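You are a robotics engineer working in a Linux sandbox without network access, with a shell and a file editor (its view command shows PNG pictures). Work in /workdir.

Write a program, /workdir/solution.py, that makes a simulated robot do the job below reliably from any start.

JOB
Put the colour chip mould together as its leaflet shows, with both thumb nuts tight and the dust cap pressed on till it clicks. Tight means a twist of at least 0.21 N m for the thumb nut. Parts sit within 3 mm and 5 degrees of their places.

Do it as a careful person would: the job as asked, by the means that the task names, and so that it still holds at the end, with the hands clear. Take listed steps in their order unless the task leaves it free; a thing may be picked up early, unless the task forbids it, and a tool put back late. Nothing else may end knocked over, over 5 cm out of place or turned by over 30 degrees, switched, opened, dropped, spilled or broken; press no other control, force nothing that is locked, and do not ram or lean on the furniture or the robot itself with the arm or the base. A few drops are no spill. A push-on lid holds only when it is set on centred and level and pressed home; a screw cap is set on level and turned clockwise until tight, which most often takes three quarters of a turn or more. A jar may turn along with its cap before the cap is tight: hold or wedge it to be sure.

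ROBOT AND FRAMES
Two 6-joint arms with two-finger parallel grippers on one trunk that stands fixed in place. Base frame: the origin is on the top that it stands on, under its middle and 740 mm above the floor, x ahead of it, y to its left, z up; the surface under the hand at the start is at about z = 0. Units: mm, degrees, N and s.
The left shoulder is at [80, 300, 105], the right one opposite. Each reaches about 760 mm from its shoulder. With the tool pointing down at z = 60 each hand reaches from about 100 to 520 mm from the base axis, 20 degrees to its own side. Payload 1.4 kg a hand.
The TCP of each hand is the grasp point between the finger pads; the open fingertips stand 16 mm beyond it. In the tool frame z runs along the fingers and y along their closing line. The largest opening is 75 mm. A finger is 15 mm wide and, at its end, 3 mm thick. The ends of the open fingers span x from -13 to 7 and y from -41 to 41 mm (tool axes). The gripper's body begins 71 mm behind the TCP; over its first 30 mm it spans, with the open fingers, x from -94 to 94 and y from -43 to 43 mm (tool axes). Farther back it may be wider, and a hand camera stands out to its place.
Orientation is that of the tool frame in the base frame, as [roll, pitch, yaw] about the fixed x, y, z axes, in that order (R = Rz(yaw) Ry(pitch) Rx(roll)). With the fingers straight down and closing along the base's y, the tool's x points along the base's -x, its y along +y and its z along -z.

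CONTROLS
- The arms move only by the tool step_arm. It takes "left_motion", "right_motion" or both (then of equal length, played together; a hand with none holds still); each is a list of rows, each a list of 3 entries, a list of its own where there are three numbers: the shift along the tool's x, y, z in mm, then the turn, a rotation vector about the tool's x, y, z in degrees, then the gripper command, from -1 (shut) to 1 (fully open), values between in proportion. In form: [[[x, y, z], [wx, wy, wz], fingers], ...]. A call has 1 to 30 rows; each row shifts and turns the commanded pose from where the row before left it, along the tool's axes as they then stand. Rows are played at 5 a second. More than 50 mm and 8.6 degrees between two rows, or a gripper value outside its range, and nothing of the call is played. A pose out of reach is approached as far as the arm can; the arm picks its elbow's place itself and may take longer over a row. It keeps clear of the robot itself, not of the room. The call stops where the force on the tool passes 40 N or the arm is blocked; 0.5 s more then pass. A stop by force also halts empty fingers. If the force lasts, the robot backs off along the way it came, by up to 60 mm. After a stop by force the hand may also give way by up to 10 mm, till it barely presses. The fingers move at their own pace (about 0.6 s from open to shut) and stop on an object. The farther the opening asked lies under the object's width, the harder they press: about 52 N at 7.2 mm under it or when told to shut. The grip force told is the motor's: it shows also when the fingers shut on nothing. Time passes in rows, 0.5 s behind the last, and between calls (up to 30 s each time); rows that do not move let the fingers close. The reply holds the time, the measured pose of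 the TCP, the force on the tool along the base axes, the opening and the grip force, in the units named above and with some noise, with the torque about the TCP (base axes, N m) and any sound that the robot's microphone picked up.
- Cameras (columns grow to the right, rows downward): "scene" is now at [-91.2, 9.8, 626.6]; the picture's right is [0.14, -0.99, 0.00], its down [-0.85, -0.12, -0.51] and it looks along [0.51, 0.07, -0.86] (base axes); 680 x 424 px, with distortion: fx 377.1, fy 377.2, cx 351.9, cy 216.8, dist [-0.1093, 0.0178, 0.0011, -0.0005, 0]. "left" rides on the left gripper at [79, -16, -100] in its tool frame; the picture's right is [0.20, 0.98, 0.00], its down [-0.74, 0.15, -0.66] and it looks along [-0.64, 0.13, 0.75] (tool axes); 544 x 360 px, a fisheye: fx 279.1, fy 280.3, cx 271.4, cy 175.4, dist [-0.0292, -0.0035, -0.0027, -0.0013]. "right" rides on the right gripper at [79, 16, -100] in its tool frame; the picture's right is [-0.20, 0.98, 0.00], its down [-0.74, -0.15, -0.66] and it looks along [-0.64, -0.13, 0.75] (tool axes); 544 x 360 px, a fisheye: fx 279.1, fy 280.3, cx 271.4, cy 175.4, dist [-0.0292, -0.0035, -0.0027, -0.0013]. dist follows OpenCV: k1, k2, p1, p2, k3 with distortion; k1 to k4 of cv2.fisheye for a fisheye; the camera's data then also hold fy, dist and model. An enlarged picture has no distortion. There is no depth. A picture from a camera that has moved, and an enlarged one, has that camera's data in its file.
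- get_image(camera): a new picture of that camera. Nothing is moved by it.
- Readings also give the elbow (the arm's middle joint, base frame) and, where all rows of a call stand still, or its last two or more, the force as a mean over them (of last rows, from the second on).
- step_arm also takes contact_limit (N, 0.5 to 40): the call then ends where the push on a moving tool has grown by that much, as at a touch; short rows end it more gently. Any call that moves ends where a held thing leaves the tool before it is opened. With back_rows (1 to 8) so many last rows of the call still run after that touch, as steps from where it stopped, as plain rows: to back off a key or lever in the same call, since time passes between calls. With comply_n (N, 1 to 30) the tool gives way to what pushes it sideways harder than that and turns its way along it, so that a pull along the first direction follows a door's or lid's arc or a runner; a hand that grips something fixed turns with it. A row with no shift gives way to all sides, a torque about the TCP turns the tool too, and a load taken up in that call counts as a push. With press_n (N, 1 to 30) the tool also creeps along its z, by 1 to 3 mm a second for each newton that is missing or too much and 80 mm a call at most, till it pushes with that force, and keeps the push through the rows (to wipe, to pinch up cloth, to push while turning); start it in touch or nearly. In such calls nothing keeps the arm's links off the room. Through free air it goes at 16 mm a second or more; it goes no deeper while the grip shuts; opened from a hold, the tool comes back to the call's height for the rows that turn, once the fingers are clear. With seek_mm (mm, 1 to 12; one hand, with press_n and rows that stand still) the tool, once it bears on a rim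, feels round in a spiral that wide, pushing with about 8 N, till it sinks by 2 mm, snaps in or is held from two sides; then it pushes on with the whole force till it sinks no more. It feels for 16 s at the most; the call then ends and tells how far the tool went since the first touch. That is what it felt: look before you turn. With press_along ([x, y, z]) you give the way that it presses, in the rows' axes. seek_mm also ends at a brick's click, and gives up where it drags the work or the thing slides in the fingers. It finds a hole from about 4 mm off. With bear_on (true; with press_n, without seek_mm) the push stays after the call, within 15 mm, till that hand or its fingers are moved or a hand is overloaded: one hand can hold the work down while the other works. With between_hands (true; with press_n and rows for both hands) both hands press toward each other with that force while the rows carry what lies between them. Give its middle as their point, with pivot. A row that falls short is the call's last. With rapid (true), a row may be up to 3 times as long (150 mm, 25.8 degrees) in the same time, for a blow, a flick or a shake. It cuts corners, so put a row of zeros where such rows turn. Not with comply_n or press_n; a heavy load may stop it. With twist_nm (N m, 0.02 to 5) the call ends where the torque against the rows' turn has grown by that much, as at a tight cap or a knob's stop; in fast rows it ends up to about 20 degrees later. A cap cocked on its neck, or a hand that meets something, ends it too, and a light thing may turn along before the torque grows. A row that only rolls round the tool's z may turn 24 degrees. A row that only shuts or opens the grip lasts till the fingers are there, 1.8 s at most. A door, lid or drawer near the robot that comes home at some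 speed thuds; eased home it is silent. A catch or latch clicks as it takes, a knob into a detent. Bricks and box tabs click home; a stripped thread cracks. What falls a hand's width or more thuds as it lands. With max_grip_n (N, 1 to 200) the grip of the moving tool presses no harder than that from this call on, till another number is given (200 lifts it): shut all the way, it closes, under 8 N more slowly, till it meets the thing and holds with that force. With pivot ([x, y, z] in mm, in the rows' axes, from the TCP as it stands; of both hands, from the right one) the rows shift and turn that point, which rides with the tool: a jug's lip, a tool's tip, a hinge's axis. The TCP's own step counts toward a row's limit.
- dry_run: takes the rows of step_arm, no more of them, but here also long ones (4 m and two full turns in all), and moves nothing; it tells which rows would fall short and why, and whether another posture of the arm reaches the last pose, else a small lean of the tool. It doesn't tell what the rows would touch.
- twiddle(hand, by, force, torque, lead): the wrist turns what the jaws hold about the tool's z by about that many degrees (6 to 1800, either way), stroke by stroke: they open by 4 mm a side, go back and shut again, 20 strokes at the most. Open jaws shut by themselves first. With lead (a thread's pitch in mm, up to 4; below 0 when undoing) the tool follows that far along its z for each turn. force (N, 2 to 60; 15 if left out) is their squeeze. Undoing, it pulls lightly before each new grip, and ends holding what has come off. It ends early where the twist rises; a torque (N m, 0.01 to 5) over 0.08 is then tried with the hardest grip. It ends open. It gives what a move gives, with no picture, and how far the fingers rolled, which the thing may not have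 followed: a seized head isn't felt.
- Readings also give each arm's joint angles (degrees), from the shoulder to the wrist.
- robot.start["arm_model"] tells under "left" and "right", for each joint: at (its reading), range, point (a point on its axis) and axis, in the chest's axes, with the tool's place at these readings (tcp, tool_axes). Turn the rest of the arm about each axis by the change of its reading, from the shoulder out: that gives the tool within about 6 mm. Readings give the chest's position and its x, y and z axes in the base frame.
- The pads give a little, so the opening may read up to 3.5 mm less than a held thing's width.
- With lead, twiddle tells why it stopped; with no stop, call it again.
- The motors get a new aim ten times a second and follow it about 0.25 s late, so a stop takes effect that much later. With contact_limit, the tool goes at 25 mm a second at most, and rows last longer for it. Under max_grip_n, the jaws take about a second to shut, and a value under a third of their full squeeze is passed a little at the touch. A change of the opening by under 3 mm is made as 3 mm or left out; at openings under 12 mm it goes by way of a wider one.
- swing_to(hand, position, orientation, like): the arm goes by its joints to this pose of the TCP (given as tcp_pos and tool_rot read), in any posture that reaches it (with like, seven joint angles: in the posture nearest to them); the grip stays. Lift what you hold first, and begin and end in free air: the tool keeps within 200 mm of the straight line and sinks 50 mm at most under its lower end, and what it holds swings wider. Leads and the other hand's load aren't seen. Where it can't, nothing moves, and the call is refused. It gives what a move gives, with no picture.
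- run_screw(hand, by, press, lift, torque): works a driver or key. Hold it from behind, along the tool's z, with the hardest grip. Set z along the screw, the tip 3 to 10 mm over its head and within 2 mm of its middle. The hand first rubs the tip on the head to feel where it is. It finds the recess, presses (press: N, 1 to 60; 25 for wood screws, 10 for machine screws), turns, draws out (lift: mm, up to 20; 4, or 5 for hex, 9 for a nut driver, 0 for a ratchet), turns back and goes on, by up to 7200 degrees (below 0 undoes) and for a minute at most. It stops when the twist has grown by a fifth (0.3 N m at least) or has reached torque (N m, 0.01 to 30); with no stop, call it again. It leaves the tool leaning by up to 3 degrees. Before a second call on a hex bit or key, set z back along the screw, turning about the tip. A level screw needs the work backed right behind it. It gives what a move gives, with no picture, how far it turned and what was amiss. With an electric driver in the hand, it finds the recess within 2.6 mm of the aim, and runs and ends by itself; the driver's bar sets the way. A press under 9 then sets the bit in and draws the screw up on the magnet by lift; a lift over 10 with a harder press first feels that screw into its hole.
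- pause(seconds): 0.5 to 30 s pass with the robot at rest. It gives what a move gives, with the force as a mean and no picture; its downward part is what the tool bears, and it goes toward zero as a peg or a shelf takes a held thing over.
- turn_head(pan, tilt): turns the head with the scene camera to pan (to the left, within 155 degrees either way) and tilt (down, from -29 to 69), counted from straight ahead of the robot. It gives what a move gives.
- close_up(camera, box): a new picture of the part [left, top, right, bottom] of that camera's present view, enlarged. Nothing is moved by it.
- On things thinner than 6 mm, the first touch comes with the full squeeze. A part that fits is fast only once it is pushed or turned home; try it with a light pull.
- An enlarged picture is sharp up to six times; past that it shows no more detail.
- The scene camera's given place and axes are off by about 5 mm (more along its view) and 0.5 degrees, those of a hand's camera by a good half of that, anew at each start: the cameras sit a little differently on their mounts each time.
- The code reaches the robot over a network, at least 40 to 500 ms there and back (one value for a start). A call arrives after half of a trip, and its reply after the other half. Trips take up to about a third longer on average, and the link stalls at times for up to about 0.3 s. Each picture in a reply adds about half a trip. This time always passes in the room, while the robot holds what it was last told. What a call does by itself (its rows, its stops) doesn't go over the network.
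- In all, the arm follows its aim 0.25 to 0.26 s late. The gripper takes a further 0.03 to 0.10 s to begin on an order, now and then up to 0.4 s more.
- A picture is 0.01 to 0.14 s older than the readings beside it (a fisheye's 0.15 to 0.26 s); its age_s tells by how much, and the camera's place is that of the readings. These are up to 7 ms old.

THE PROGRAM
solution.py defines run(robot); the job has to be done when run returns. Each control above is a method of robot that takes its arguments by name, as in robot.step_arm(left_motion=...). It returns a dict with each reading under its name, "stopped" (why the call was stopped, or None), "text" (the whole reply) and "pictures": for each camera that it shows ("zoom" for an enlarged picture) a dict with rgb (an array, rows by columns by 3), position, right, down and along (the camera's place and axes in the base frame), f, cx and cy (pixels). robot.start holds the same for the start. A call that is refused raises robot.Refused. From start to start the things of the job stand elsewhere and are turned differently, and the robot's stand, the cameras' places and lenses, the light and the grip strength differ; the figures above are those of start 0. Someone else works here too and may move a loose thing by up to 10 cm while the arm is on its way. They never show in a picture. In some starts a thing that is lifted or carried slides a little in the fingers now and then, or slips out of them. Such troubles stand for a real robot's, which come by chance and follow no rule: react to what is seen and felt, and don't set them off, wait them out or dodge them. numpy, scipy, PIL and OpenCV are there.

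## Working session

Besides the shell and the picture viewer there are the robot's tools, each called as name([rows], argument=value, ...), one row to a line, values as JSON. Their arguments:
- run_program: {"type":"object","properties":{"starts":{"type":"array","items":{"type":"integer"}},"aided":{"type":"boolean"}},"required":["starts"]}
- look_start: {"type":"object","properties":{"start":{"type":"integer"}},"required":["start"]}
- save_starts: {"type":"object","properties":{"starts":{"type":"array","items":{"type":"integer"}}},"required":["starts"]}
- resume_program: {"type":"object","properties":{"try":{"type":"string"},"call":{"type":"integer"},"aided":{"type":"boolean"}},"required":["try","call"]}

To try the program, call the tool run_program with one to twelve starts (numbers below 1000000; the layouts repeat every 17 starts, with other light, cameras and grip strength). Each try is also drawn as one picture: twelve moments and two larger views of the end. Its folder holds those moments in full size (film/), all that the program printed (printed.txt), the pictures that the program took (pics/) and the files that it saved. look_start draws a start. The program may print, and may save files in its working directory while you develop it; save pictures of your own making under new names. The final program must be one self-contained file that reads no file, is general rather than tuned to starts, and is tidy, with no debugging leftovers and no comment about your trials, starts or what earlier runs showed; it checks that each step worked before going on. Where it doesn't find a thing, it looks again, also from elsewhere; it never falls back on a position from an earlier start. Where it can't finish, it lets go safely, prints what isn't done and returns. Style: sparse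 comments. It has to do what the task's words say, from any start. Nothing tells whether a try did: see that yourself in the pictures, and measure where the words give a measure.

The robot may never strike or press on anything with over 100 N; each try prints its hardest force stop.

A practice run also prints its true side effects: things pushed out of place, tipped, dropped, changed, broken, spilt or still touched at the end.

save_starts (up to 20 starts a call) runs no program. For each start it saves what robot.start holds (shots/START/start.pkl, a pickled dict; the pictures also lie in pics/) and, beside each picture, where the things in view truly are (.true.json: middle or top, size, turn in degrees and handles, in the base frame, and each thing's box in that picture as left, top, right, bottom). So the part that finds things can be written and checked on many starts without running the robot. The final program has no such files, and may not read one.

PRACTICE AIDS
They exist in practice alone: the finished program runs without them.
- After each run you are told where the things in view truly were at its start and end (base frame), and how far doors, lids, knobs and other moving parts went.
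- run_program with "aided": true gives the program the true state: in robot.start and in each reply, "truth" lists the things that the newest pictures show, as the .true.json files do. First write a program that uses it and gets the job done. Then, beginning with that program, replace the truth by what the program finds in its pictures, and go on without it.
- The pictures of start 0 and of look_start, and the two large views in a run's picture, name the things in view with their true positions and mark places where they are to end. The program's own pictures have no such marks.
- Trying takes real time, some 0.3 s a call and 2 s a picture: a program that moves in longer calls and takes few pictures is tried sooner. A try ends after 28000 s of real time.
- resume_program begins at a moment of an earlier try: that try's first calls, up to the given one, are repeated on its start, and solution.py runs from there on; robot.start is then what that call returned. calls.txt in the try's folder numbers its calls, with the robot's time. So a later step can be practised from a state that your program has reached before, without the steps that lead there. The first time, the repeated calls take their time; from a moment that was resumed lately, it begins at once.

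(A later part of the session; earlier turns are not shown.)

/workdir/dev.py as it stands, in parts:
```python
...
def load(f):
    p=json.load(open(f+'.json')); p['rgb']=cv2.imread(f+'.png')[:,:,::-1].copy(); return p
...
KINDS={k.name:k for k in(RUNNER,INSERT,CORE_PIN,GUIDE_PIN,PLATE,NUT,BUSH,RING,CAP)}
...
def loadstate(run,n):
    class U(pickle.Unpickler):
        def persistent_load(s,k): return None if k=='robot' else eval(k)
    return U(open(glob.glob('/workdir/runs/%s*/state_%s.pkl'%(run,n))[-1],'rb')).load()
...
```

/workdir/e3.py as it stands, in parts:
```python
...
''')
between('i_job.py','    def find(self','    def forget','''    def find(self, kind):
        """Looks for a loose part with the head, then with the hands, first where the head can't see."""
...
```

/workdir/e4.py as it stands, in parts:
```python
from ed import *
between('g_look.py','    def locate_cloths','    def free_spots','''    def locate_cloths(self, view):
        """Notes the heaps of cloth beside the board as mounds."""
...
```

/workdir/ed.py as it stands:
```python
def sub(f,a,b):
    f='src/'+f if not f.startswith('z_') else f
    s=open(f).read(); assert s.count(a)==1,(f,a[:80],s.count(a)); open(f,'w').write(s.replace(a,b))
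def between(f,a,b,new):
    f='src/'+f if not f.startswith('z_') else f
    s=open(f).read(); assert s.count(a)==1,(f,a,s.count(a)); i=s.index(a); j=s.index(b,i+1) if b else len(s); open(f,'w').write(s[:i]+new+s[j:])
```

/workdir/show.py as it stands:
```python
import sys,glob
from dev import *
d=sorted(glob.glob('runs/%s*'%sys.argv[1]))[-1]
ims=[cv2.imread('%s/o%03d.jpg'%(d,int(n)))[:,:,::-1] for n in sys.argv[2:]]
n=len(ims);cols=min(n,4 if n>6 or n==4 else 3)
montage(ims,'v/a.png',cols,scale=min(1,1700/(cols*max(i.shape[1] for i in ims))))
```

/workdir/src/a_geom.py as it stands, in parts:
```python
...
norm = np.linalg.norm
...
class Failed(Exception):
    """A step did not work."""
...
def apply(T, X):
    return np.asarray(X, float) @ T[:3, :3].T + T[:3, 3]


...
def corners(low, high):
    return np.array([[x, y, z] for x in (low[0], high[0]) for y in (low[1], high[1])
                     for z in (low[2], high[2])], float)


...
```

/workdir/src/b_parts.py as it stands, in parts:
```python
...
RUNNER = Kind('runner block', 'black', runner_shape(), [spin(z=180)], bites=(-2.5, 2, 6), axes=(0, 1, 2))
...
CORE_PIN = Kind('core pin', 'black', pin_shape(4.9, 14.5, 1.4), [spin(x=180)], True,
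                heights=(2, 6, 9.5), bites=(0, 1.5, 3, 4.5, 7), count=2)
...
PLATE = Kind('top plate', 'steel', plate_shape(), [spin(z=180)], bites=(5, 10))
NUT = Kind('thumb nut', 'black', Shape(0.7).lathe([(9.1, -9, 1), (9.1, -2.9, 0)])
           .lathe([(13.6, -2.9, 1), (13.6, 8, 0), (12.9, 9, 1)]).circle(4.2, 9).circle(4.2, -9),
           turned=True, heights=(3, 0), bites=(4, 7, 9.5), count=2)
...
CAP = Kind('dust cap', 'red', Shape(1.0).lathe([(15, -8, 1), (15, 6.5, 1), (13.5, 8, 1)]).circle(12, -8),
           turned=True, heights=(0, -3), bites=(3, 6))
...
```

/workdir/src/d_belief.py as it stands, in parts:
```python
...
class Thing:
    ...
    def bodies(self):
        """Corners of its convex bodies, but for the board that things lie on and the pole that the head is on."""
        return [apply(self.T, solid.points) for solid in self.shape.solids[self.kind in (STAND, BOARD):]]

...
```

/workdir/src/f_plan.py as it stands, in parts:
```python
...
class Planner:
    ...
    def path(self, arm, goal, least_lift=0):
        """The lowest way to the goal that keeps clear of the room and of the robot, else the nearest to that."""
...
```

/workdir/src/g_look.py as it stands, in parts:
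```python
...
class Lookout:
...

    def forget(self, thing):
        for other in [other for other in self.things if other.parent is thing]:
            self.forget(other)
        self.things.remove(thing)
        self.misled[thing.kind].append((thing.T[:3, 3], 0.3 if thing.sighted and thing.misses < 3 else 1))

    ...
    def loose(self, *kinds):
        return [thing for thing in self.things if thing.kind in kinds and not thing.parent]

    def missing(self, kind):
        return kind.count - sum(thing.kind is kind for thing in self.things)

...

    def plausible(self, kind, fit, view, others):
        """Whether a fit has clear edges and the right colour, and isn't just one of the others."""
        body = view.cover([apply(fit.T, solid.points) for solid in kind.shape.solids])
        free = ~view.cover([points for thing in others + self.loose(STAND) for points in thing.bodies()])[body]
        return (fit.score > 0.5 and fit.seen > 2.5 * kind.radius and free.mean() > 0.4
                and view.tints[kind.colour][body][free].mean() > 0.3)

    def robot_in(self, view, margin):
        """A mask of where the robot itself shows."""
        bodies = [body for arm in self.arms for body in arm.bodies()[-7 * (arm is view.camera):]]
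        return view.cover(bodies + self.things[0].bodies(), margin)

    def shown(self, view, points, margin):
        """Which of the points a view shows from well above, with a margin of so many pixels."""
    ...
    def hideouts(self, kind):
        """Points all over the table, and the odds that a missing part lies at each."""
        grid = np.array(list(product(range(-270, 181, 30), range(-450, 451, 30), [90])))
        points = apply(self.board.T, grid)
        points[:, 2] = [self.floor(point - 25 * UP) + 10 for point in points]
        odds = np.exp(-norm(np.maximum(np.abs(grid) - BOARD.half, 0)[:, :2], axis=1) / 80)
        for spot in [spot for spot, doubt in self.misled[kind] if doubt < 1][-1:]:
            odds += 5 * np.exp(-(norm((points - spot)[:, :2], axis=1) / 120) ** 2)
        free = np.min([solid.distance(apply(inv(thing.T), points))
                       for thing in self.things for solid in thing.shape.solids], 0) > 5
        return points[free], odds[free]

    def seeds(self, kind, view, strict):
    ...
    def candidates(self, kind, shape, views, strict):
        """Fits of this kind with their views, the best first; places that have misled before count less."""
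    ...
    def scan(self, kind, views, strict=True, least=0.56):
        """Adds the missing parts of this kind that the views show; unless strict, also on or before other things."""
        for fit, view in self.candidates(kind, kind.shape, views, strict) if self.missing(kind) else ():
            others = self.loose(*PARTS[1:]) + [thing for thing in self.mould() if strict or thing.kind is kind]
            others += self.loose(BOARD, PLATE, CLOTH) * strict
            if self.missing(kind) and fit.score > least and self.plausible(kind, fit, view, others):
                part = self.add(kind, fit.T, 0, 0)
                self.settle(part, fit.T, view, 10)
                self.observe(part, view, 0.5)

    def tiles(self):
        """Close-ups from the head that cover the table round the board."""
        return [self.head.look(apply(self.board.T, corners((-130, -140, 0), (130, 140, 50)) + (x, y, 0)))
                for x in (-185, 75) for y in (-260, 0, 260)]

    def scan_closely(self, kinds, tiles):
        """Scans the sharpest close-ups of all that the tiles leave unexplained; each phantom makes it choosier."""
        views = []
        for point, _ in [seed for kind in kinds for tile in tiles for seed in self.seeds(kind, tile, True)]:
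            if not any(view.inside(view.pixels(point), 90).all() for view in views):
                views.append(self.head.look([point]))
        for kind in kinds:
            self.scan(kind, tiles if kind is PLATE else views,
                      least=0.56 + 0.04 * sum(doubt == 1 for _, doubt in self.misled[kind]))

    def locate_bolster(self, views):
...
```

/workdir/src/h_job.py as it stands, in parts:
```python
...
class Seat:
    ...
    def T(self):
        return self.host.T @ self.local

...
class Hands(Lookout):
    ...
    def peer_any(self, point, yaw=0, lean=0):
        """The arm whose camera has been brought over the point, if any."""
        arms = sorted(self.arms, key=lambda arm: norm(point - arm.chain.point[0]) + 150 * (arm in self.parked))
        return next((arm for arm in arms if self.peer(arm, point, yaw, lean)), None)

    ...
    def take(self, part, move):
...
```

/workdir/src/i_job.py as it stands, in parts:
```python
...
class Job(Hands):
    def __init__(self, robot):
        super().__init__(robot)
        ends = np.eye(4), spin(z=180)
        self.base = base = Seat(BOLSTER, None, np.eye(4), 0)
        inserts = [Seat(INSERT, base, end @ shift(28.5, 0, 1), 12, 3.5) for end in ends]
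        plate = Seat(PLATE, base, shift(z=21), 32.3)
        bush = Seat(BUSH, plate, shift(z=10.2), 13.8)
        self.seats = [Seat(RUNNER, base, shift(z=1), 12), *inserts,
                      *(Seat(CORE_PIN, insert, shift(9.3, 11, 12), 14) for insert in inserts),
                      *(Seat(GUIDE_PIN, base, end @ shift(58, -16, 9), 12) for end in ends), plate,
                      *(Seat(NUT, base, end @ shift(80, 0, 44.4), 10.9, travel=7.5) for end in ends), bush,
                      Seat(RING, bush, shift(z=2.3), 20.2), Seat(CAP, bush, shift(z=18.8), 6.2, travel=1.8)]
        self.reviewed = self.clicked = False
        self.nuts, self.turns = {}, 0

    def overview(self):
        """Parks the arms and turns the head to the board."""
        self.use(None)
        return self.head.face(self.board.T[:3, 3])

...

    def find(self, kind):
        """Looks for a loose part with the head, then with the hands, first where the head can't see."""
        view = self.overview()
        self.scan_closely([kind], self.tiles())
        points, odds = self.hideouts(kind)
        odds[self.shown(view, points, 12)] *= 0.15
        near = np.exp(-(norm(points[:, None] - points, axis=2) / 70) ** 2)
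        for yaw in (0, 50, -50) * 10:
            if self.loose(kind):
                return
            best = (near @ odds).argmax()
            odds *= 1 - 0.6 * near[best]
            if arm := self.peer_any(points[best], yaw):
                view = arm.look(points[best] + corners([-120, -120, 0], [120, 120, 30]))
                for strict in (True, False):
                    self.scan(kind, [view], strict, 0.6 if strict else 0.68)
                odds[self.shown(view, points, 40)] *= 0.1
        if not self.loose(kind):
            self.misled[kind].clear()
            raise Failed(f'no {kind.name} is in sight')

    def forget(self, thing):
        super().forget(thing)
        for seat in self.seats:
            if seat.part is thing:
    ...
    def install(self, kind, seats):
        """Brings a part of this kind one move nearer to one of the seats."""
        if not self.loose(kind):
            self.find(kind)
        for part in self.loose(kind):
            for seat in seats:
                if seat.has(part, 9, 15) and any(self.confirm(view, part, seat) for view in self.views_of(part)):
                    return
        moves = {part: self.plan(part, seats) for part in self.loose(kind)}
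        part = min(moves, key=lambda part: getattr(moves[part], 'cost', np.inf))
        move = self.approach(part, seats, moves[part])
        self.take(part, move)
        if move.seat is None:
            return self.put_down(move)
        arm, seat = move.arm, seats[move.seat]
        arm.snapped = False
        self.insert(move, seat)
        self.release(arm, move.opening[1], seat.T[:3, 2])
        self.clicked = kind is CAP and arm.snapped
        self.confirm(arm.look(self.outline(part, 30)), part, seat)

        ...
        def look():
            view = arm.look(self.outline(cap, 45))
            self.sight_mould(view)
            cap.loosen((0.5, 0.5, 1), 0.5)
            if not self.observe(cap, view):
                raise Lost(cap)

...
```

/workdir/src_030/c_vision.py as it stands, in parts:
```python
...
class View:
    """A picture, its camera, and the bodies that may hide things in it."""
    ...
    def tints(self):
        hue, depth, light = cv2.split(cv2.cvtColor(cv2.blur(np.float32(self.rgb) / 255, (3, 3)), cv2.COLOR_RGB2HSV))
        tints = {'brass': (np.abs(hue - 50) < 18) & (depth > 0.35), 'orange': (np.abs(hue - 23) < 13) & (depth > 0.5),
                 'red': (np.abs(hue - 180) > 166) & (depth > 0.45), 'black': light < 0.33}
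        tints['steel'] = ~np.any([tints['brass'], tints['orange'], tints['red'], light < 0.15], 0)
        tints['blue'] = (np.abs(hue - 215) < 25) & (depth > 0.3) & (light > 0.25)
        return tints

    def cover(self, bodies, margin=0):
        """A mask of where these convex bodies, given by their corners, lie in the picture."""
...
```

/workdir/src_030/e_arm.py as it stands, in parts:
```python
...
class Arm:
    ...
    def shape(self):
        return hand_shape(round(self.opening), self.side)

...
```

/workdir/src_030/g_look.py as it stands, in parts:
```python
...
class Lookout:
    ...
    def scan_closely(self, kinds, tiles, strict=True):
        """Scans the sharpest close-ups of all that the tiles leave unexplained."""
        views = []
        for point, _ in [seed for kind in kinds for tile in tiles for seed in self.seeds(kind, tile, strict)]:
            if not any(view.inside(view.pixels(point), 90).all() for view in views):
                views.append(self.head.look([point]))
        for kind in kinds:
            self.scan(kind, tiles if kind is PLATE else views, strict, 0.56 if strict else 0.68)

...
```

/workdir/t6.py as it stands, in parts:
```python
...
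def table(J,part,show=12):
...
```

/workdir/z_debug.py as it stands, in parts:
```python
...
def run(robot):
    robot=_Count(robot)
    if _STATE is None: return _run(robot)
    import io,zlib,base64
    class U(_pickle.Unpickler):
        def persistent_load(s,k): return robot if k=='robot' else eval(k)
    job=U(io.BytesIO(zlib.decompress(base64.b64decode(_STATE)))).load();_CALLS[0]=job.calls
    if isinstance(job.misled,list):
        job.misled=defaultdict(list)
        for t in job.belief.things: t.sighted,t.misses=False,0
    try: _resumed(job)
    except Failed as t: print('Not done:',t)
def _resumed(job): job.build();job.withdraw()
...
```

View /workdir/v/a.png

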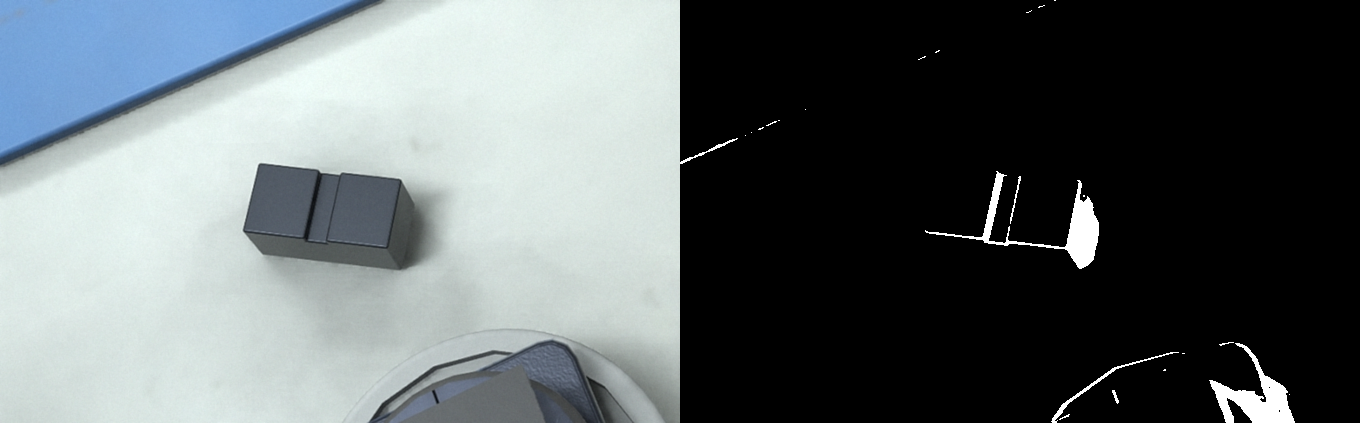

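```bash
cd /workdir; cat > t19.py <<'EOF'
from dev import *
rows=[]
for d in sorted(glob.glob('runs/02[4-9]_start*')+glob.glob('runs/03*_start*')):
    if not os.path.exists(d+'/log.txt'): continue
    for l in open(d+'/log.txt'):
        m=re.search(r' o(\d+) ([a-z ]+) score ([\d.]+) seen (\d+)',l)
        if m and m[2] in KINDS and float(m[3])>.7 and int(m[4])>4*KINDS[m[2]].radius:
            im=cv2.imread('%s/o%03d.jpg'%(d,int(m[1])))
            if im is None: continue
            b,g,r=im.astype(int).transpose(2,0,1);green=(g-np.maximum(r,b)>50);green[:24]=0
            n,lab,st,_=cv2.connectedComponentsWithStats(cv2.dilate(green.astype(np.uint8),np.ones((9,9))))
            if n<2: continue
            pts=np.argwhere(green&(lab==1+st[1:,4].argmax()))[:,::-1]
            if len(pts)<30: continue
            mask=np.zeros(im.shape[:2],np.uint8);cv2.fillConvexPoly(mask,cv2.convexHull(pts.astype(np.int32)),1)
            mask=cv2.erode(mask,np.ones((5,5)))>0
            mask&=~(cv2.dilate(green.astype(np.uint8),np.ones((3,3)))>0)
            if mask.sum()<60: continue
            hsv=cv2.cvtColor(cv2.blur(np.float32(im)/255,(3,3)),cv2.COLOR_BGR2HSV)
            h,s,v=hsv[mask].T
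            blue=(abs(hsv[...,0]-215)<25)&(hsv[...,1]>.3)&(hsv[...,2]>.25)
            rows.append((os.path.basename(d),int(m[1]),m[2],im.shape[0]!=im.shape[1],*np.percentile(v,[30,50,70]),*np.percentile(s,[30,50,70]),np.median((h+30)%360-30),np.percentile(hsv[...,2],90),*(np.median(hsv[blue],0) if blue.mean()>.1 else [np.nan]*3)))
pickle.dump(rows,open('v/col.pkl','wb'))
for k in KINDS:
  for head in (True,False):
    A=np.array([r[4:] for r in rows if r[2]==k and r[3]==head])
    if len(A): print('%-14s'%k,'head' if head else 'hand',len(A),'V50',np.percentile(A[:,1],[0,2,50,98,100]),'S50',np.percentile(A[:,4],[0,2,50,98,100]),'H',np.percentile(A[:,6],[0,2,50,98,100]).round(),'rel',np.percentile(A[:,1]/A[:,7],[50,98,100]))
A=np.array([r[4:] for r in rows]);print('blue',[np.nanpercentile(A[:,i],[0,1,50,99,100]) for i in (8,9,10)],'top',np.percentile(A[:,7],[0,1,50,99,100]))
EOF
python3 t19.py
```

```text
runner block   head 1 V50 [0.28 0.28 0.28 0.28 0.28] S50 [0.16 0.16 0.16 0.16 0.16] H [116. 116. 116. 116. 116.] rel [0.43 0.43 0.43]
runner block   hand 9 V50 [0.12 0.14 0.25 0.33 0.33] S50 [0.11 0.12 0.17 0.72 0.75] H [ 23.  27. 183. 215. 217.] rel [0.35 0.5  0.51]
cavity insert  head 9 V50 [0.16 0.16 0.19 0.88 0.95] S50 [0.18 0.2  0.46 0.7  0.73] H [ 42.  42.  76. 149. 161.] rel [0.25 1.03 1.05]
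cavity insert  hand 199 V50 [0.19 0.2  0.44 0.94 0.99] S50 [0.2  0.27 0.72 0.83 0.93] H [31. 35. 45. 71. 99.] rel [0.65 1.24 1.39]
core pin       head 70 V50 [0.08 0.09 0.12 0.22 0.23] S50 [0.1  0.11 0.49 0.76 0.77] H [131. 165. 215. 225. 230.] rel [0.16 0.32 0.33]
core pin       hand 207 V50 [0.05 0.09 0.17 0.27 0.49] S50 [0.08 0.13 0.45 0.71 0.75] H [  4.  38. 164. 220. 230.] rel [0.27 0.39 0.71]
guide pin      head 71 V50 [0.34 0.35 0.46 0.71 0.73] S50 [0.02 0.03 0.41 0.56 0.57] H [ 21.  28. 213. 217. 217.] rel [0.58 0.89 0.98]
guide pin      hand 213 V50 [0.19 0.22 0.41 0.71 0.84] S50 [0.02 0.04 0.2  0.56 0.56] H [ 21.  35. 187. 217. 217.] rel [0.57 0.9  1.28]
top plate      hand 20 V50 [0.49 0.51 0.72 0.97 0.99] S50 [0.03 0.03 0.06 0.14 0.15] H [ 25.  33. 134. 203. 203.] rel [1.02 1.57 1.64]
thumb nut      head 45 V50 [0.12 0.12 0.15 0.24 0.24] S50 [0.1  0.1  0.22 0.54 0.61] H [ 51. 112. 192. 218. 221.] rel [0.21 0.31 0.31]
thumb nut      hand 583 V50 [0.02 0.03 0.06 0.23 0.35] S50 [0.07 0.15 0.38 0.52 0.69] H [  0.  96. 188. 215. 226.] rel [0.09 0.34 0.56]
sprue bush     head 32 V50 [0.25 0.25 0.32 0.41 0.43] S50 [0.03 0.05 0.14 0.33 0.35] H [ 25.  42. 204. 228. 245.] rel [0.44 0.59 0.63]
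sprue bush     hand 103 V50 [0.09 0.13 0.29 0.47 0.52] S50 [0.04 0.05 0.1  0.38 0.48] H [  5.  23. 172. 224. 259.] rel [0.44 0.72 0.79]
locating ring  head 16 V50 [0.43 0.44 0.54 0.88 0.96] S50 [0.74 0.75 0.79 0.85 0.86] H [26. 26. 28. 32. 32.] rel [0.84 1.02 1.04]
locating ring  hand 15 V50 [0.17 0.19 0.47 0.9  0.97] S50 [0.13 0.27 0.78 0.9  0.92] H [ 26.  26.  28. 156. 203.] rel [0.75 1.26 1.36]
dust cap       hand 5 V50 [0.3  0.31 0.48 0.66 0.67] S50 [0.47 0.48 0.7  0.76 0.77] H [1. 1. 3. 5. 5.] rel [0.85 0.97 0.97]
blue [array([212.73, 213.55, 215.92, 218.36, 220.43]), array([0.33, 0.38, 0.45, 0.52, 0.55]), array([0.32, 0.38, 0.52, 0.68, 0.76])] top [0.46 0.52 0.68 0.94 1.  ]
```

```bash
cd /workdir; python3 show.py 034_start108 32 47 61 50 79 148 152 160
```

```text
(no output)
```

View /workdir/v/a.png

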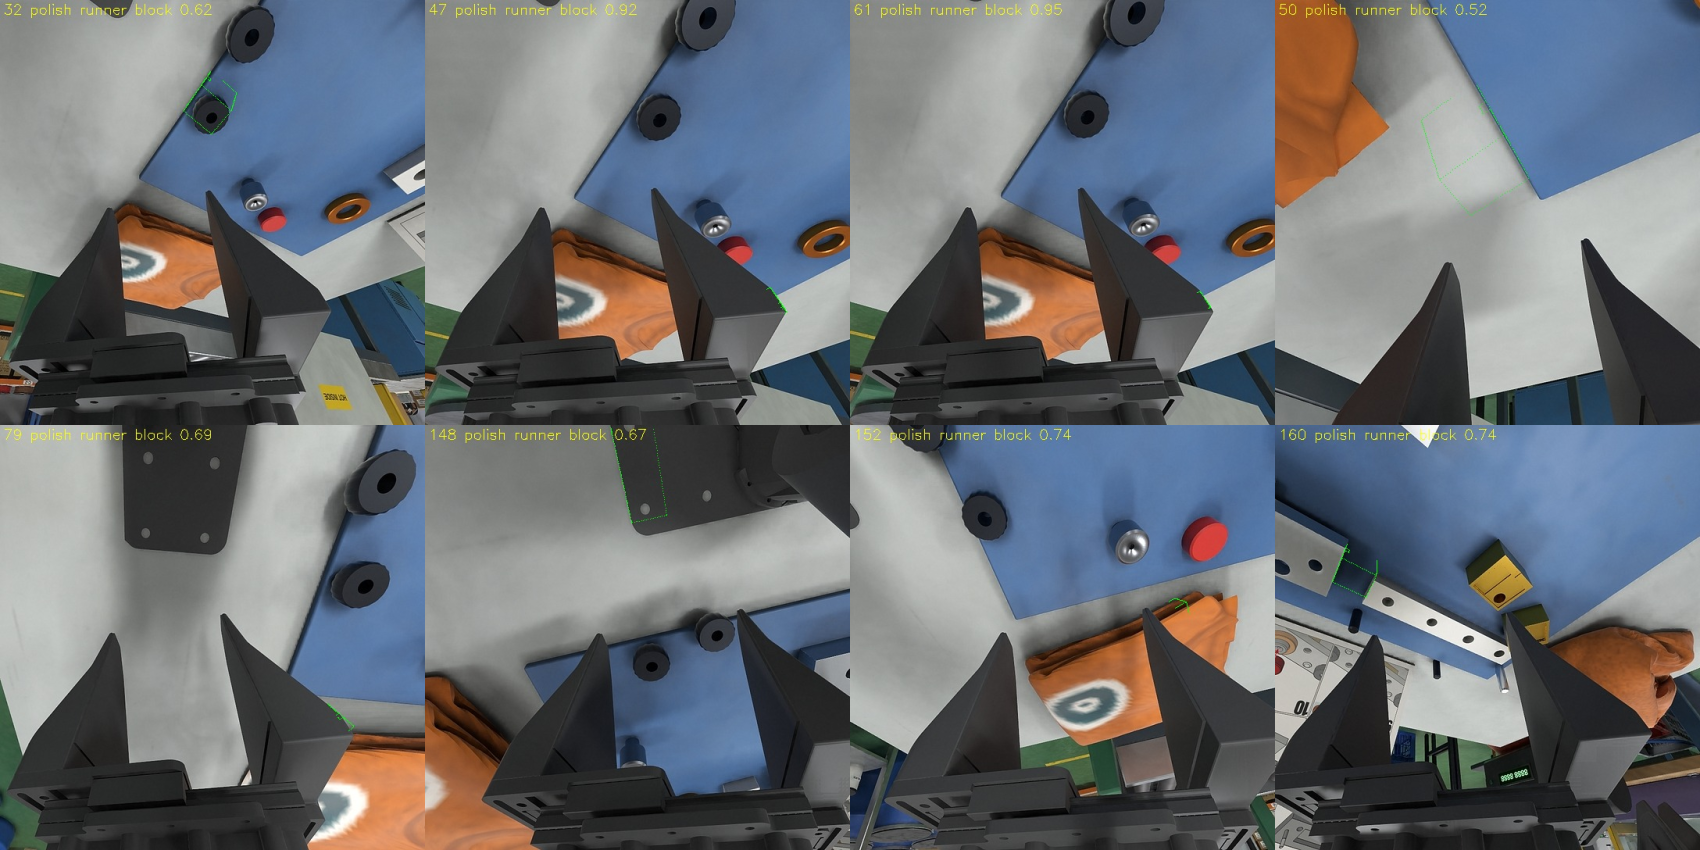

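```bash
cd /workdir; cat > e5.py <<'EOF'
from ed import *
sub('c_vision.py',"""'red': (np.abs(hue - 180) > 166) & (depth > 0.45), 'black': light < 0.33}""",
"""'red': (np.abs(hue - 180) > 166) & (depth > 0.38),
                 'black': (light < 0.33) | (light < 0.55 * np.percentile(light, 90)) & (depth < 0.3)}""")
between('g_look.py','    def plausible','    def robot_in','''    def plausible(self, kind, fit, view, others):
        """Whether a fit has clear edges and the right colour, and isn't just the robot or one of the others."""
        body = view.cover([apply(fit.T, solid.points) for solid in kind.shape.solids])
        free = ~(view.cover([points for thing in others for points in thing.bodies()]) | self.robot_in(view, 0))[body]
        return (fit.score > 0.5 and fit.seen > 2.5 * kind.radius and free.mean() > 0.4
                and view.tints[kind.colour][body][free].mean() > (0.1 if fit.score > 0.8 else 0.3))

''')
sub('g_look.py','''        return points[free], odds[free]
''','''        return points, odds * free
''')
sub('g_look.py','''        """Adds the missing parts of this kind that the views show; unless strict, also on or before other things."""
        for fit, view in self.candidates(kind, kind.shape, views, strict) if self.missing(kind) else ():
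''','''        """Adds the missing parts of this kind that the views show; unless strict, also on or before other things."""
        least += 0.03 * sum(doubt == 1 for _, doubt in self.misled[kind])
        for fit, view in self.candidates(kind, kind.shape, views, strict) if self.missing(kind) else ():
''')
sub('g_look.py','''that the tiles leave unexplained; each phantom makes it choosier."""''','''that the tiles leave unexplained."""''')
sub('g_look.py','''            self.scan(kind, tiles if kind is PLATE else views,
                      least=0.56 + 0.04 * sum(doubt == 1 for _, doubt in self.misled[kind]))
''','''            self.scan(kind, tiles if kind is PLATE else views)
''')
between('i_job.py','    def find(self, kind)','    def forget','''    def find(self, kind):
        """Looks for a loose part with the head, then with the hands, first where no camera has seen the table."""
        view = self.overview()
        self.scan_closely([kind], self.tiles())
        points, odds = self.hideouts(kind)
        odds[self.shown(view, points, 12)] *= 0.15
        unseen = self.unseen[kind] = self.unseen.get(kind, np.ones(len(points))) ** 0.8
        near = np.exp(-(norm(points[:, None] - points, axis=2) / 70) ** 2)
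        for yaw in (0, 50, -50) * 8:
            if self.loose(kind):
                return
            best = (near @ (odds * unseen)).argmax()
            unseen *= 1 - 0.6 * near[best]
            if arm := self.peer_any(points[best], yaw):
                view = arm.look(points[best] + corners([-120, -120, 0], [120, 120, 30]))
                for strict in (True, False):
                    self.scan(kind, [view], strict, 0.6 if strict else 0.68)
                unseen[self.shown(view, points, 40)] *= 0.1
        if not self.loose(kind):
            self.misled[kind].clear()
            del self.unseen[kind]
            raise Failed(f'no {kind.name} is in sight')

''')
sub('i_job.py','self.nuts, self.turns = {}, 0','self.nuts, self.turns, self.unseen = {}, 0, {}')
sub('i_job.py','''        self.take(part, move)
''','''        self.take(part, move)
        self.unseen.pop(kind, None)
''')
sub('z_debug.py','''    try: _resumed(job)''','''    job.__dict__.setdefault('unseen',{})
    try: _resumed(job)''')
EOF
python3 e5.py && ./build.sh z_debug.py
cat > t20.py <<'EOF'
from dev import *
import time
# head survey replay on the stored pictures of a run
for run in sys.argv[1:]:
    d=sorted(glob.glob('runs/%s*'%run))[-1]
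    n0=sorted(int(re.findall(r'state_(\d+)',f)[0]) for f in glob.glob(d+'/state_*'))[0]
    J=loadstate(run,n0);before=[(t.kind.name,t.T[:3,3].round()) for t in J.loose(RUNNER,NUT,CORE_PIN,CAP)]
    J.things=[t for t in J.things if t.kind not in (RUNNER,NUT,CORE_PIN,CAP)];J.misled=defaultdict(list)
    P=[load(f[:-4]) for f in sorted(glob.glob(d+'/pics/0??_zoom.png')) if int(os.path.basename(f)[:3])<=n0]
    V=[View(p,J.head) for p in P if p['f']>1800]
    t=time.time()
    for k in (CAP,RUNNER,NUT,CORE_PIN): J.scan(k,V)
    print(run,len(V),'%.0fs'%(time.time()-t));print('  was',*before);print('  now',*[(t.kind.name,t.T[:3,3].round()) for t in J.loose(RUNNER,NUT,CORE_PIN,CAP)],flush=True)
EOF
(python3 t20.py 034_start108 034_start112 034_start104 034_start109 > v/o1.txt 2>&1 &); python3 t20.py 031_start88 031_start97 031_start101 031_start86 | sed 's/array//g'; sleep 20; sed 's/array//g' v/o1.txt
```

```text
031_start88 21 30s
  was ('dust cap', ([ 163., -283.,   13.])) ('runner block', ([339., 312.,  21.])) ('thumb nut', ([ 238., -271.,   17.])) ('thumb nut', ([ 468., -232.,   17.])) ('core pin', ([453., 246.,  22.])) ('core pin', ([ 492., -139.,   13.]))
  now ('dust cap', ([ 163., -283.,   13.])) ('runner block', ([339., 312.,  21.])) ('thumb nut', ([ 237., -271.,   17.])) ('thumb nut', ([ 468., -232.,   17.])) ('core pin', ([453., 246.,  22.])) ('core pin', ([ 491., -139.,   13.]))
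031_start97 10 21s
  was ('dust cap', ([ 381., -218.,   16.])) ('runner block', ([264., 281.,  21.])) ('thumb nut', ([ 174., -114.,   18.])) ('thumb nut', ([ 276., -265.,   17.])) ('core pin', ([480., 252.,   5.])) ('core pin', ([450.,  49.,  22.]))
  now ('dust cap', ([ 381., -218.,   16.])) ('runner block', ([264., 281.,  21.])) ('thumb nut', ([ 174., -114.,   18.])) ('thumb nut', ([ 276., -265.,   17.])) ('core pin', ([449.,  49.,  22.])) ('core pin', ([480., 253.,   5.]))
031_start101 25 34s
  was ('dust cap', ([ 460., -288.,   16.])) ('runner block', ([231., 123.,  21.])) ('thumb nut', ([ 172., -105.,   18.])) ('thumb nut', ([ 264., -287.,   17.])) ('core pin', ([ 462., -117.,   22.])) ('core pin', ([483., -81.,   4.]))
  now ('dust cap', ([ 460., -288.,   16.])) ('runner block', ([231., 123.,  21.])) ('thumb nut', ([ 172., -105.,   18.])) ('thumb nut', ([ 264., -287.,   17.])) ('core pin', ([ 462., -116.,   22.])) ('core pin', ([483., -81.,   4.]))
031_start86 25 37s
  was ('dust cap', ([ 178., -142.,   16.])) ('runner block', ([203., 278.,  13.])) ('thumb nut', ([ 351., -245.,   17.])) ('thumb nut', ([ 259., -263.,   17.])) ('core pin', ([457., 191.,  22.])) ('core pin', ([495., 241.,   5.]))
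  now ('dust cap', ([ 177., -142.,   16.])) ('runner block', ([203., 279.,  13.])) ('thumb nut', ([ 350., -245.,   17.])) ('thumb nut', ([ 259., -263.,   17.])) ('core pin', ([457., 191.,  22.])) ('core pin', ([489., 239.,  11.]))
034_start108 19 25s
  was ('dust cap', ([ 346., -463.,   16.])) ('thumb nut', ([ 173., -354.,   17.])) ('thumb nut', ([ 326., -531.,   15.])) ('core pin', ([479.,  53.,  14.])) ('core pin', ([451., -72.,  14.]))
  now ('dust cap', ([ 346., -463.,   16.])) ('runner block', ([108.,  19.,  13.])) ('thumb nut', ([ 173., -354.,   17.])) ('core pin', ([479.,  54.,  14.])) ('core pin', ([443., -71.,  22.]))
034_start112 20 27s
  was ('dust cap', ([ 204., -222.,   16.])) ('runner block', ([288., 254.,  21.])) ('thumb nut', ([ 455., -168.,   17.])) ('thumb nut', ([ 299., -246.,   17.])) ('core pin', ([196., -69.,  23.])) ('core pin', ([177., -40.,  23.]))
  now ('dust cap', ([ 204., -222.,   16.])) ('runner block', ([288., 254.,  21.])) ('thumb nut', ([ 455., -168.,   17.])) ('thumb nut', ([ 299., -246.,   17.])) ('core pin', ([196., -69.,  23.])) ('core pin', ([177., -40.,  23.]))
034_start104 18 28s
  was ('dust cap', ([ 313., -155.,   16.])) ('runner block', ([279., 344.,  21.])) ('thumb nut', ([ 486., -141.,   13.])) ('thumb nut', ([166.,  32.,  11.])) ('core pin', ([480., 345.,  14.])) ('core pin', ([453., 170.,  22.]))
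  now ('dust cap', ([ 313., -156.,   16.])) ('runner block', ([279., 344.,  21.])) ('thumb nut', ([166.,  32.,  11.])) ('thumb nut', ([ 488., -142.,   11.])) ('core pin', ([480., 346.,  14.])) ('core pin', ([453., 170.,  22.]))
034_start109 21 25s
  was ('runner block', ([269., 152.,  21.])) ('thumb nut', ([ 179., -155.,   17.])) ('thumb nut', ([ 460., -423.,   14.])) ('core pin', ([463., 147.,  23.])) ('core pin', ([ 480., -180.,   14.]))
  now ('runner block', ([269., 153.,  21.])) ('thumb nut', ([ 179., -155.,   17.])) ('thumb nut', ([ 460., -423.,   14.])) ('core pin', ([463., 147.,  23.])) ('core pin', ([ 480., -180.,   14.]))
```

run_program(starts=[125,142,122,128,131,134], aided=true)

```text
start 125: the program ran to its end; ended at 1432 s after 892 calls; force stops 0; side effects: none; picture: runs/035_start125/film.png
truly, at the start (base frame, mm): mould bolster middle [245.0, -185.0, 42.0], turned -90.0 degrees; cavity insert middle [323.0, 9.0, 21.0], turned -9.0 degrees; guide pin middle [428.0, 121.0, 29.0], turned 162.0 degrees; core pin middle [473.0, 46.0, 15.0], turned -2.0 degrees; cavity insert middle [353.0, 81.0, 21.0], turned -127.0 degrees; guide pin middle [444.0, -248.0, 29.0], turned -80.0 degrees; core pin middle [437.0, -78.0, 23.0], turned -14.0 degrees; runner block middle [104.0, 14.0, 13.0], turned 148.0 degrees; top plate middle [390.0, -205.0, 23.0], turned -90.0 degrees; sprue bush middle [270.0, -446.0, 25.0], turned 142.0 degrees; locating ring middle [402.0, -409.0, 14.0], turned 85.0 degrees; dust cap middle [337.0, -468.0, 16.0], turned 25.0 degrees; thumb nut middle [179.0, -409.0, 17.0], turned 160.0 degrees; thumb nut middle [166.0, -358.0, 17.0], turned 135.0 degrees; orange t-shirt middle [353.0, 264.0,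 32.0], its own corners (two of the hem, then the upper outer ends) [[393.0, 217.0, 2.0], [353.0, 281.0, 1.0], [372.0, 375.0, 7.0], [422.0, 295.0, 13.0]], the middle of its top edge [374.0, 384.0, 4.0], 19% lying open; folded orange t-shirt middle [281.0, -628.0, 31.0], turned -89.0 degrees
truly, at the end (base frame, mm): mould bolster middle [245.0, -184.0, 42.0], turned -90.0 degrees; cavity insert middle [245.0, -156.0, 31.0], turned 90.0 degrees; guide pin middle [261.0, -126.0, 39.0], turned 117.0 degrees; core pin middle [234.0, -147.0, 43.0], turned -39.0 degrees; cavity insert middle [245.0, -213.0, 31.0], turned -90.0 degrees; guide pin middle [228.0, -242.0, 39.0], turned 5.0 degrees; core pin middle [256.0, -222.0, 42.0], turned -76.0 degrees; top plate middle [245.0, -183.0, 51.0], turned -90.0 degrees; locating ring middle [246.0, -184.0, 63.0], turned 126.0 degrees; dust cap middle [245.0, -184.0, 79.0], turned 81.0 degrees; thumb nut middle [245.0, -104.0, 67.0], turned -165.0 degrees; thumb nut middle [244.0, -264.0, 67.0], turned 0.0 degrees; orange t-shirt middle [353.0, 264.0, 32.0], its own corners (two of the hem, then the upper outer ends) [[393.0, 217.0, 2.0], [353.0, 281.0, 1.0], [372.0, 375.0, 7.0], [422.0, 295.0, 13.0]], the middle of its top edge [374.0, 384.0, 4.0], 19% lying open; folded orange t-shirt middle [281.0, -628.0, 31.0], turned -89.0 degrees; folded orange t-shirt middle [279.0, -636.0, 10.0], turned -91.0 degrees; air compressor power switch middle [615.0, 466.0, 43.0], turned to -0.0 degrees (shut 0.0, open 50.0)
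truly, parts that move: air compressor power switch turns from 0 (shut) to 50 (open) degrees: -0 at the start, -0 to -0 on the way, -0 at the end
The mould is together, its nuts are tight and the cap has clicked.

start 142: the program ran to its end; ended at 1527 s after 930 calls; force stops 0; side effects: none; picture: runs/035_start142/film.png
truly, at the start (base frame, mm): mould bolster middle [245.0, -185.0, 42.0], turned -90.0 degrees; cavity insert middle [323.0, 9.0, 21.0], turned -9.0 degrees; guide pin middle [428.0, 121.0, 29.0], turned 162.0 degrees; core pin middle [473.0, 46.0, 15.0], turned -2.0 degrees; cavity insert middle [353.0, 81.0, 21.0], turned -127.0 degrees; guide pin middle [444.0, -248.0, 29.0], turned -80.0 degrees; core pin middle [437.0, -78.0, 23.0], turned -14.0 degrees; runner block middle [104.0, 14.0, 13.0], turned 148.0 degrees; top plate middle [390.0, -205.0, 23.0], turned -90.0 degrees; sprue bush middle [270.0, -446.0, 25.0], turned 142.0 degrees; locating ring middle [402.0, -409.0, 14.0], turned 85.0 degrees; dust cap middle [337.0, -468.0, 16.0], turned 25.0 degrees; thumb nut middle [179.0, -409.0, 17.0], turned 160.0 degrees; thumb nut middle [166.0, -358.0, 17.0], turned 135.0 degrees; orange t-shirt middle [353.0, 264.0, 32.0], its own corners (two of the hem, then the upper outer ends) [[393.0, 217.0, 2.0], [353.0, 281.0, 1.0], [372.0, 375.0, 7.0], [422.0, 295.0, 13.0]], the middle of its top edge [374.0, 384.0, 4.0], 19% lying open; folded orange t-shirt middle [281.0, -628.0, 31.0], turned -89.0 degrees
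truly, at the end (base frame, mm): mould bolster middle [245.0, -185.0, 42.0], turned -90.0 degrees; cavity insert middle [245.0, -156.0, 31.0], turned 89.0 degrees; guide pin middle [262.0, -127.0, 39.0], turned 103.0 degrees; core pin middle [235.0, -147.0, 42.0], turned -26.0 degrees; cavity insert middle [245.0, -214.0, 31.0], turned -90.0 degrees; guide pin middle [229.0, -243.0, 39.0], turned 0.0 degrees; core pin middle [256.0, -223.0, 42.0], turned -61.0 degrees; top plate middle [246.0, -186.0, 51.0], turned -90.0 degrees; locating ring middle [246.0, -186.0, 63.0], turned 129.0 degrees; dust cap middle [246.0, -186.0, 79.0], turned 80.0 degrees; thumb nut middle [245.0, -105.0, 67.0], turned -49.0 degrees; thumb nut middle [245.0, -265.0, 67.0], turned 66.0 degrees; orange t-shirt middle [353.0, 264.0, 32.0], its own corners (two of the hem, then the upper outer ends) [[393.0, 217.0, 2.0], [353.0, 281.0, 1.0], [372.0, 375.0, 7.0], [422.0, 295.0, 13.0]], the middle of its top edge [374.0, 384.0, 4.0], 19% lying open; folded orange t-shirt middle [281.0, -628.0, 31.0], turned -89.0 degrees; folded orange t-shirt middle [279.0, -636.0, 10.0], turned -91.0 degrees
The mould is together, its nuts are tight and the cap has clicked.

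start 122: the program ran to its end; ended at 2223 s after 1342 calls; force stops 0; side effects: none; picture: runs/035_start122/film.png
truly, at the start (base frame, mm): mould bolster middle [146.0, 131.0, 40.0], turned -87.0 degrees; cavity insert middle [256.0, 157.0, 21.0], turned 105.0 degrees; guide pin middle [447.0, 168.0, 29.0], turned 105.0 degrees; core pin middle [448.0, 246.0, 23.0], turned -121.0 degrees; cavity insert middle [154.0, 288.0, 19.0], turned -31.0 degrees; guide pin middle [451.0, 139.0, 29.0], turned -62.0 degrees; core pin middle [486.0, -138.0, 12.0], turned -46.0 degrees; runner block middle [335.0, 312.0, 21.0], turned -177.0 degrees; top plate middle [390.0, -5.0, 23.0], turned -90.0 degrees; sprue bush middle [384.0, -264.0, 25.0], turned -136.0 degrees; locating ring middle [321.0, -260.0, 14.0], turned -174.0 degrees; dust cap middle [157.0, -280.0, 13.0], turned 10.0 degrees; thumb nut middle [461.0, -230.0, 17.0], turned 57.0 degrees; thumb nut middle [231.0, -268.0, 17.0], turned -32.0 degrees; orange t-shirt middle [353.0, 464.0, 32.0], its own corners (two of the hem, then the upper outer ends) [[393.0, 417.0, 2.0], [353.0, 481.0, 1.0], [372.0, 575.0, 7.0], [422.0, 495.0, 13.0]], the middle of its top edge [374.0, 584.0, 4.0], 19% lying open; folded orange t-shirt middle [281.0, -428.0, 31.0], turned -89.0 degrees
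truly, at the end (base frame, mm): mould bolster middle [140.0, 131.0, 39.0], turned -90.0 degrees; cavity insert middle [141.0, 102.0, 28.0], turned -90.0 degrees; guide pin middle [125.0, 73.0, 34.0], turned 46.0 degrees; core pin middle [150.0, 93.0, 41.0], turned -126.0 degrees; guide pin middle [156.0, 189.0, 38.0], turned -144.0 degrees; core pin middle [129.0, 168.0, 38.0], turned 24.0 degrees; runner block middle [141.0, 130.0, 28.0], turned -90.0 degrees; top plate middle [138.0, 131.0, 48.0], turned -90.0 degrees; locating ring middle [136.0, 131.0, 60.0], turned 62.0 degrees; dust cap middle [134.0, 131.0, 75.0], turned -22.0 degrees; thumb nut middle [137.0, 51.0, 63.0], turned 95.0 degrees; thumb nut middle [137.0, 211.0, 64.0], turned -123.0 degrees; orange t-shirt middle [353.0, 464.0, 32.0], its own corners (two of the hem, then the upper outer ends) [[393.0, 417.0, 2.0], [353.0, 481.0, 1.0], [372.0, 575.0, 7.0], [422.0, 495.0, 13.0]], the middle of its top edge [374.0, 584.0, 4.0], 19% lying open; folded orange t-shirt middle [281.0, -428.0, 31.0], turned -89.0 degrees; folded orange t-shirt middle [279.0, -436.0, 10.0], turned -91.0 degrees; air compressor power switch middle [615.0, 666.0, 43.0], turned to -0.0 degrees (shut 0.0, open 50.0)
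truly, parts that move: air compressor power switch turns from 0 (shut) to 50 (open) degrees: -0 at the start, -0 to -0 on the way, -0 at the end
The mould is together, its nuts are tight and the cap has clicked.

start 128: the program crashed; ended at 1523 s after 1087 calls; force stops 0; side effects: mould plate is still touched; picture: runs/035_start128/film.png
truly, at the start (base frame, mm): mould bolster middle [245.0, -85.0, 42.0], turned -90.0 degrees; cavity insert middle [185.0, 115.0, 21.0], turned 137.0 degrees; guide pin middle [451.0, 115.0, 29.0], turned 145.0 degrees; core pin middle [445.0, 0.0, 23.0], turned 109.0 degrees; cavity insert middle [150.0, -26.0, 18.0], turned 108.0 degrees; guide pin middle [458.0, 73.0, 29.0], turned 30.0 degrees; core pin middle [423.0, 185.0, 23.0], turned 126.0 degrees; runner block middle [199.0, 261.0, 10.0], turned -35.0 degrees; top plate middle [390.0, -105.0, 23.0], turned -90.0 degrees; sprue bush middle [201.0, -363.0, 25.0], turned 179.0 degrees; locating ring middle [158.0, -165.0, 12.0], turned -88.0 degrees; dust cap middle [382.0, -380.0, 16.0], turned -8.0 degrees; thumb nut middle [179.0, -224.0, 17.0], turned 79.0 degrees; thumb nut middle [156.0, -316.0, 10.0], turned -63.0 degrees; orange t-shirt middle [353.0, 364.0, 32.0], its own corners (two of the hem, then the upper outer ends) [[393.0, 317.0, 2.0], [353.0, 381.0, 1.0], [372.0, 475.0, 7.0], [422.0, 395.0, 13.0]], the middle of its top edge [374.0, 484.0, 4.0], 19% lying open; blue kit board middle [315.0, -85.0, 12.0], turned -90.0 degrees
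truly, at the end (base frame, mm): mould bolster middle [245.0, -85.0, 42.0], turned -90.0 degrees; cavity insert middle [245.0, -56.0, 31.0], turned 90.0 degrees; guide pin middle [261.0, -27.0, 39.0], turned 87.0 degrees; core pin middle [257.0, -121.0, 43.0], turned 51.0 degrees; cavity insert middle [245.0, -112.0, 31.0], turned -90.0 degrees; guide pin middle [229.0, -143.0, 39.0], turned -5.0 degrees; core pin middle [234.0, -47.0, 43.0], turned 125.0 degrees; runner block middle [245.0, -84.0, 31.0], turned 90.0 degrees; top plate middle [396.0, -96.0, 65.0], turned -93.0 degrees; locating ring middle [157.0, -165.0, 11.0], turned -88.0 degrees; thumb nut middle [179.0, -224.0, 17.0], turned 79.0 degrees; blue kit board middle [315.0, -85.0, 12.0], turned -90.0 degrees; orange t-shirt middle [353.0, 364.0, 32.0], its own corners (two of the hem, then the upper outer ends) [[393.0, 317.0, 2.0], [353.0, 381.0, 1.0], [372.0, 475.0, 7.0], [422.0, 394.0, 13.0]], the middle of its top edge [374.0, 484.0, 4.0], 19% lying open; mould leaflet middle [582.0, -92.0, 133.0], turned -91.0 degrees; air compressor power switch middle [615.0, 566.0, 43.0], turned to -0.0 degrees (shut 0.0, open 50.0); folded orange t-shirt middle [281.0, -528.0, 31.0], turned -89.0 degrees
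truly, parts that move: air compressor power switch turns from 0 (shut) to 50 (open) degrees: -0 at the start, -0 to -0 on the way, -0 at the end
too many troubles

start 131: the program ran to its end; ended at 1504 s after 961 calls; force stops 0; side effects: none; picture: runs/035_start131/film.png
truly, at the start (base frame, mm): mould bolster middle [245.0, 15.0, 42.0], turned -90.0 degrees; cavity insert middle [190.0, 209.0, 21.0], turned 89.0 degrees; guide pin middle [427.0, 290.0, 29.0], turned 134.0 degrees; core pin middle [480.0, 254.0, 5.0], turned 90.0 degrees; cavity insert middle [158.0, 318.0, 19.0], turned 171.0 degrees; guide pin middle [473.0, 307.0, 21.0], turned -180.0 degrees; core pin middle [449.0, 51.0, 23.0], turned 0.0 degrees; runner block middle [264.0, 282.0, 21.0], turned 27.0 degrees; top plate middle [390.0, -5.0, 23.0], turned -90.0 degrees; sprue bush middle [167.0, -193.0, 25.0], turned 7.0 degrees; locating ring middle [437.0, -226.0, 14.0], turned -5.0 degrees; dust cap middle [380.0, -216.0, 16.0], turned -173.0 degrees; thumb nut middle [173.0, -112.0, 17.0], turned -58.0 degrees; thumb nut middle [275.0, -263.0, 17.0], turned -54.0 degrees; orange t-shirt middle [353.0, 464.0, 32.0], its own corners (two of the hem, then the upper outer ends) [[393.0, 417.0, 2.0], [353.0, 481.0, 1.0], [372.0, 575.0, 7.0], [422.0, 495.0, 13.0]], the middle of its top edge [374.0, 584.0, 4.0], 19% lying open; folded orange t-shirt middle [281.0, -428.0, 31.0], turned -89.0 degrees
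truly, at the end (base frame, mm): mould bolster middle [245.0, 15.0, 42.0], turned -90.0 degrees; cavity insert middle [246.0, 44.0, 31.0], turned 90.0 degrees; guide pin middle [230.0, -42.0, 39.0], turned 70.0 degrees; core pin middle [257.0, -21.0, 42.0], turned -11.0 degrees; cavity insert middle [245.0, -12.0, 31.0], turned -90.0 degrees; guide pin middle [262.0, 73.0, 39.0], turned 92.0 degrees; core pin middle [235.0, 53.0, 43.0], turned 15.0 degrees; runner block middle [246.0, 16.0, 31.0], turned 90.0 degrees; top plate middle [246.0, 15.0, 51.0], turned -90.0 degrees; locating ring middle [247.0, 15.0, 63.0], turned 42.0 degrees; dust cap middle [247.0, 15.0, 78.0], turned -136.0 degrees; thumb nut middle [246.0, 95.0, 67.0], turned 9.0 degrees; thumb nut middle [245.0, -65.0, 67.0], turned -76.0 degrees; orange t-shirt middle [353.0, 464.0, 32.0], its own corners (two of the hem, then the upper outer ends) [[393.0, 417.0, 2.0], [353.0, 481.0, 1.0], [372.0, 575.0, 7.0], [422.0, 495.0, 13.0]], the middle of its top edge [374.0, 584.0, 4.0], 19% lying open; folded orange t-shirt middle [281.0, -428.0, 31.0], turned -89.0 degrees; folded orange t-shirt middle [279.0, -436.0, 10.0], turned -91.0 degrees
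The mould is together, its nuts are tight and the cap has clicked.

start 134: the program ran to its end; ended at 1828 s after 1118 calls; force stops 0; side effects: none; picture: runs/035_start134/film.png
truly, at the start (base frame, mm): mould bolster middle [245.0, -85.0, 42.0], turned -90.0 degrees; cavity insert middle [300.0, 57.0, 21.0], turned -28.0 degrees; guide pin middle [472.0, 83.0, 21.0], turned 136.0 degrees; core pin middle [453.0, 208.0, 23.0], turned 51.0 degrees; cavity insert middle [145.0, 195.0, 17.0], turned -152.0 degrees; guide pin middle [440.0, 92.0, 29.0], turned 65.0 degrees; core pin middle [444.0, 172.0, 23.0], turned 141.0 degrees; runner block middle [141.0, -61.0, 10.0], turned 2.0 degrees; top plate middle [390.0, -105.0, 23.0], turned -90.0 degrees; sprue bush middle [453.0, -344.0, 25.0], turned -29.0 degrees; locating ring middle [399.0, -360.0, 14.0], turned 81.0 degrees; dust cap middle [157.0, -284.0, 13.0], turned 138.0 degrees; thumb nut middle [447.0, -71.0, 17.0], turned 112.0 degrees; thumb nut middle [294.0, -344.0, 17.0], turned 123.0 degrees; orange t-shirt middle [353.0, 364.0, 32.0], its own corners (two of the hem, then the upper outer ends) [[393.0, 317.0, 2.0], [353.0, 381.0, 1.0], [372.0, 475.0, 7.0], [422.0, 395.0, 13.0]], the middle of its top edge [374.0, 484.0, 4.0], 19% lying open; blue kit board middle [315.0, -85.0, 12.0], turned -90.0 degrees
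truly, at the end (base frame, mm): mould bolster middle [244.0, -85.0, 42.0], turned -91.0 degrees; cavity insert middle [244.0, -112.0, 31.0], turned -90.0 degrees; guide pin middle [228.0, -143.0, 39.0], turned 111.0 degrees; core pin middle [255.0, -122.0, 42.0], turned 22.0 degrees; cavity insert middle [244.0, -56.0, 31.0], turned 90.0 degrees; guide pin middle [261.0, -28.0, 39.0], turned 21.0 degrees; core pin middle [233.0, -48.0, 43.0], turned 141.0 degrees; top plate middle [244.0, -85.0, 51.0], turned -90.0 degrees; locating ring middle [244.0, -84.0, 63.0], turned 128.0 degrees; dust cap middle [244.0, -85.0, 78.0], turned 168.0 degrees; thumb nut middle [245.0, -5.0, 67.0], turned 167.0 degrees; thumb nut middle [243.0, -165.0, 67.0], turned 60.0 degrees; orange t-shirt middle [353.0, 364.0, 32.0], its own corners (two of the hem, then the upper outer ends) [[393.0, 317.0, 2.0], [353.0, 381.0, 1.0], [372.0, 475.0, 7.0], [422.0, 395.0, 13.0]], the middle of its top edge [374.0, 484.0, 4.0], 19% lying open; folded orange t-shirt middle [281.0, -528.0, 31.0], turned -89.0 degrees; folded orange t-shirt middle [279.0, -536.0, 10.0], turned -91.0 degrees; air compressor power switch middle [615.0, 566.0, 43.0], turned to -0.0 degrees (shut 0.0, open 50.0)
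truly, parts that move: air compressor power switch turns from 0 (shut) to 50 (open) degrees: -0 at the start, -0 to -0 on the way, -0 at the end
The mould is together, its nuts are tight and the cap has clicked.
```

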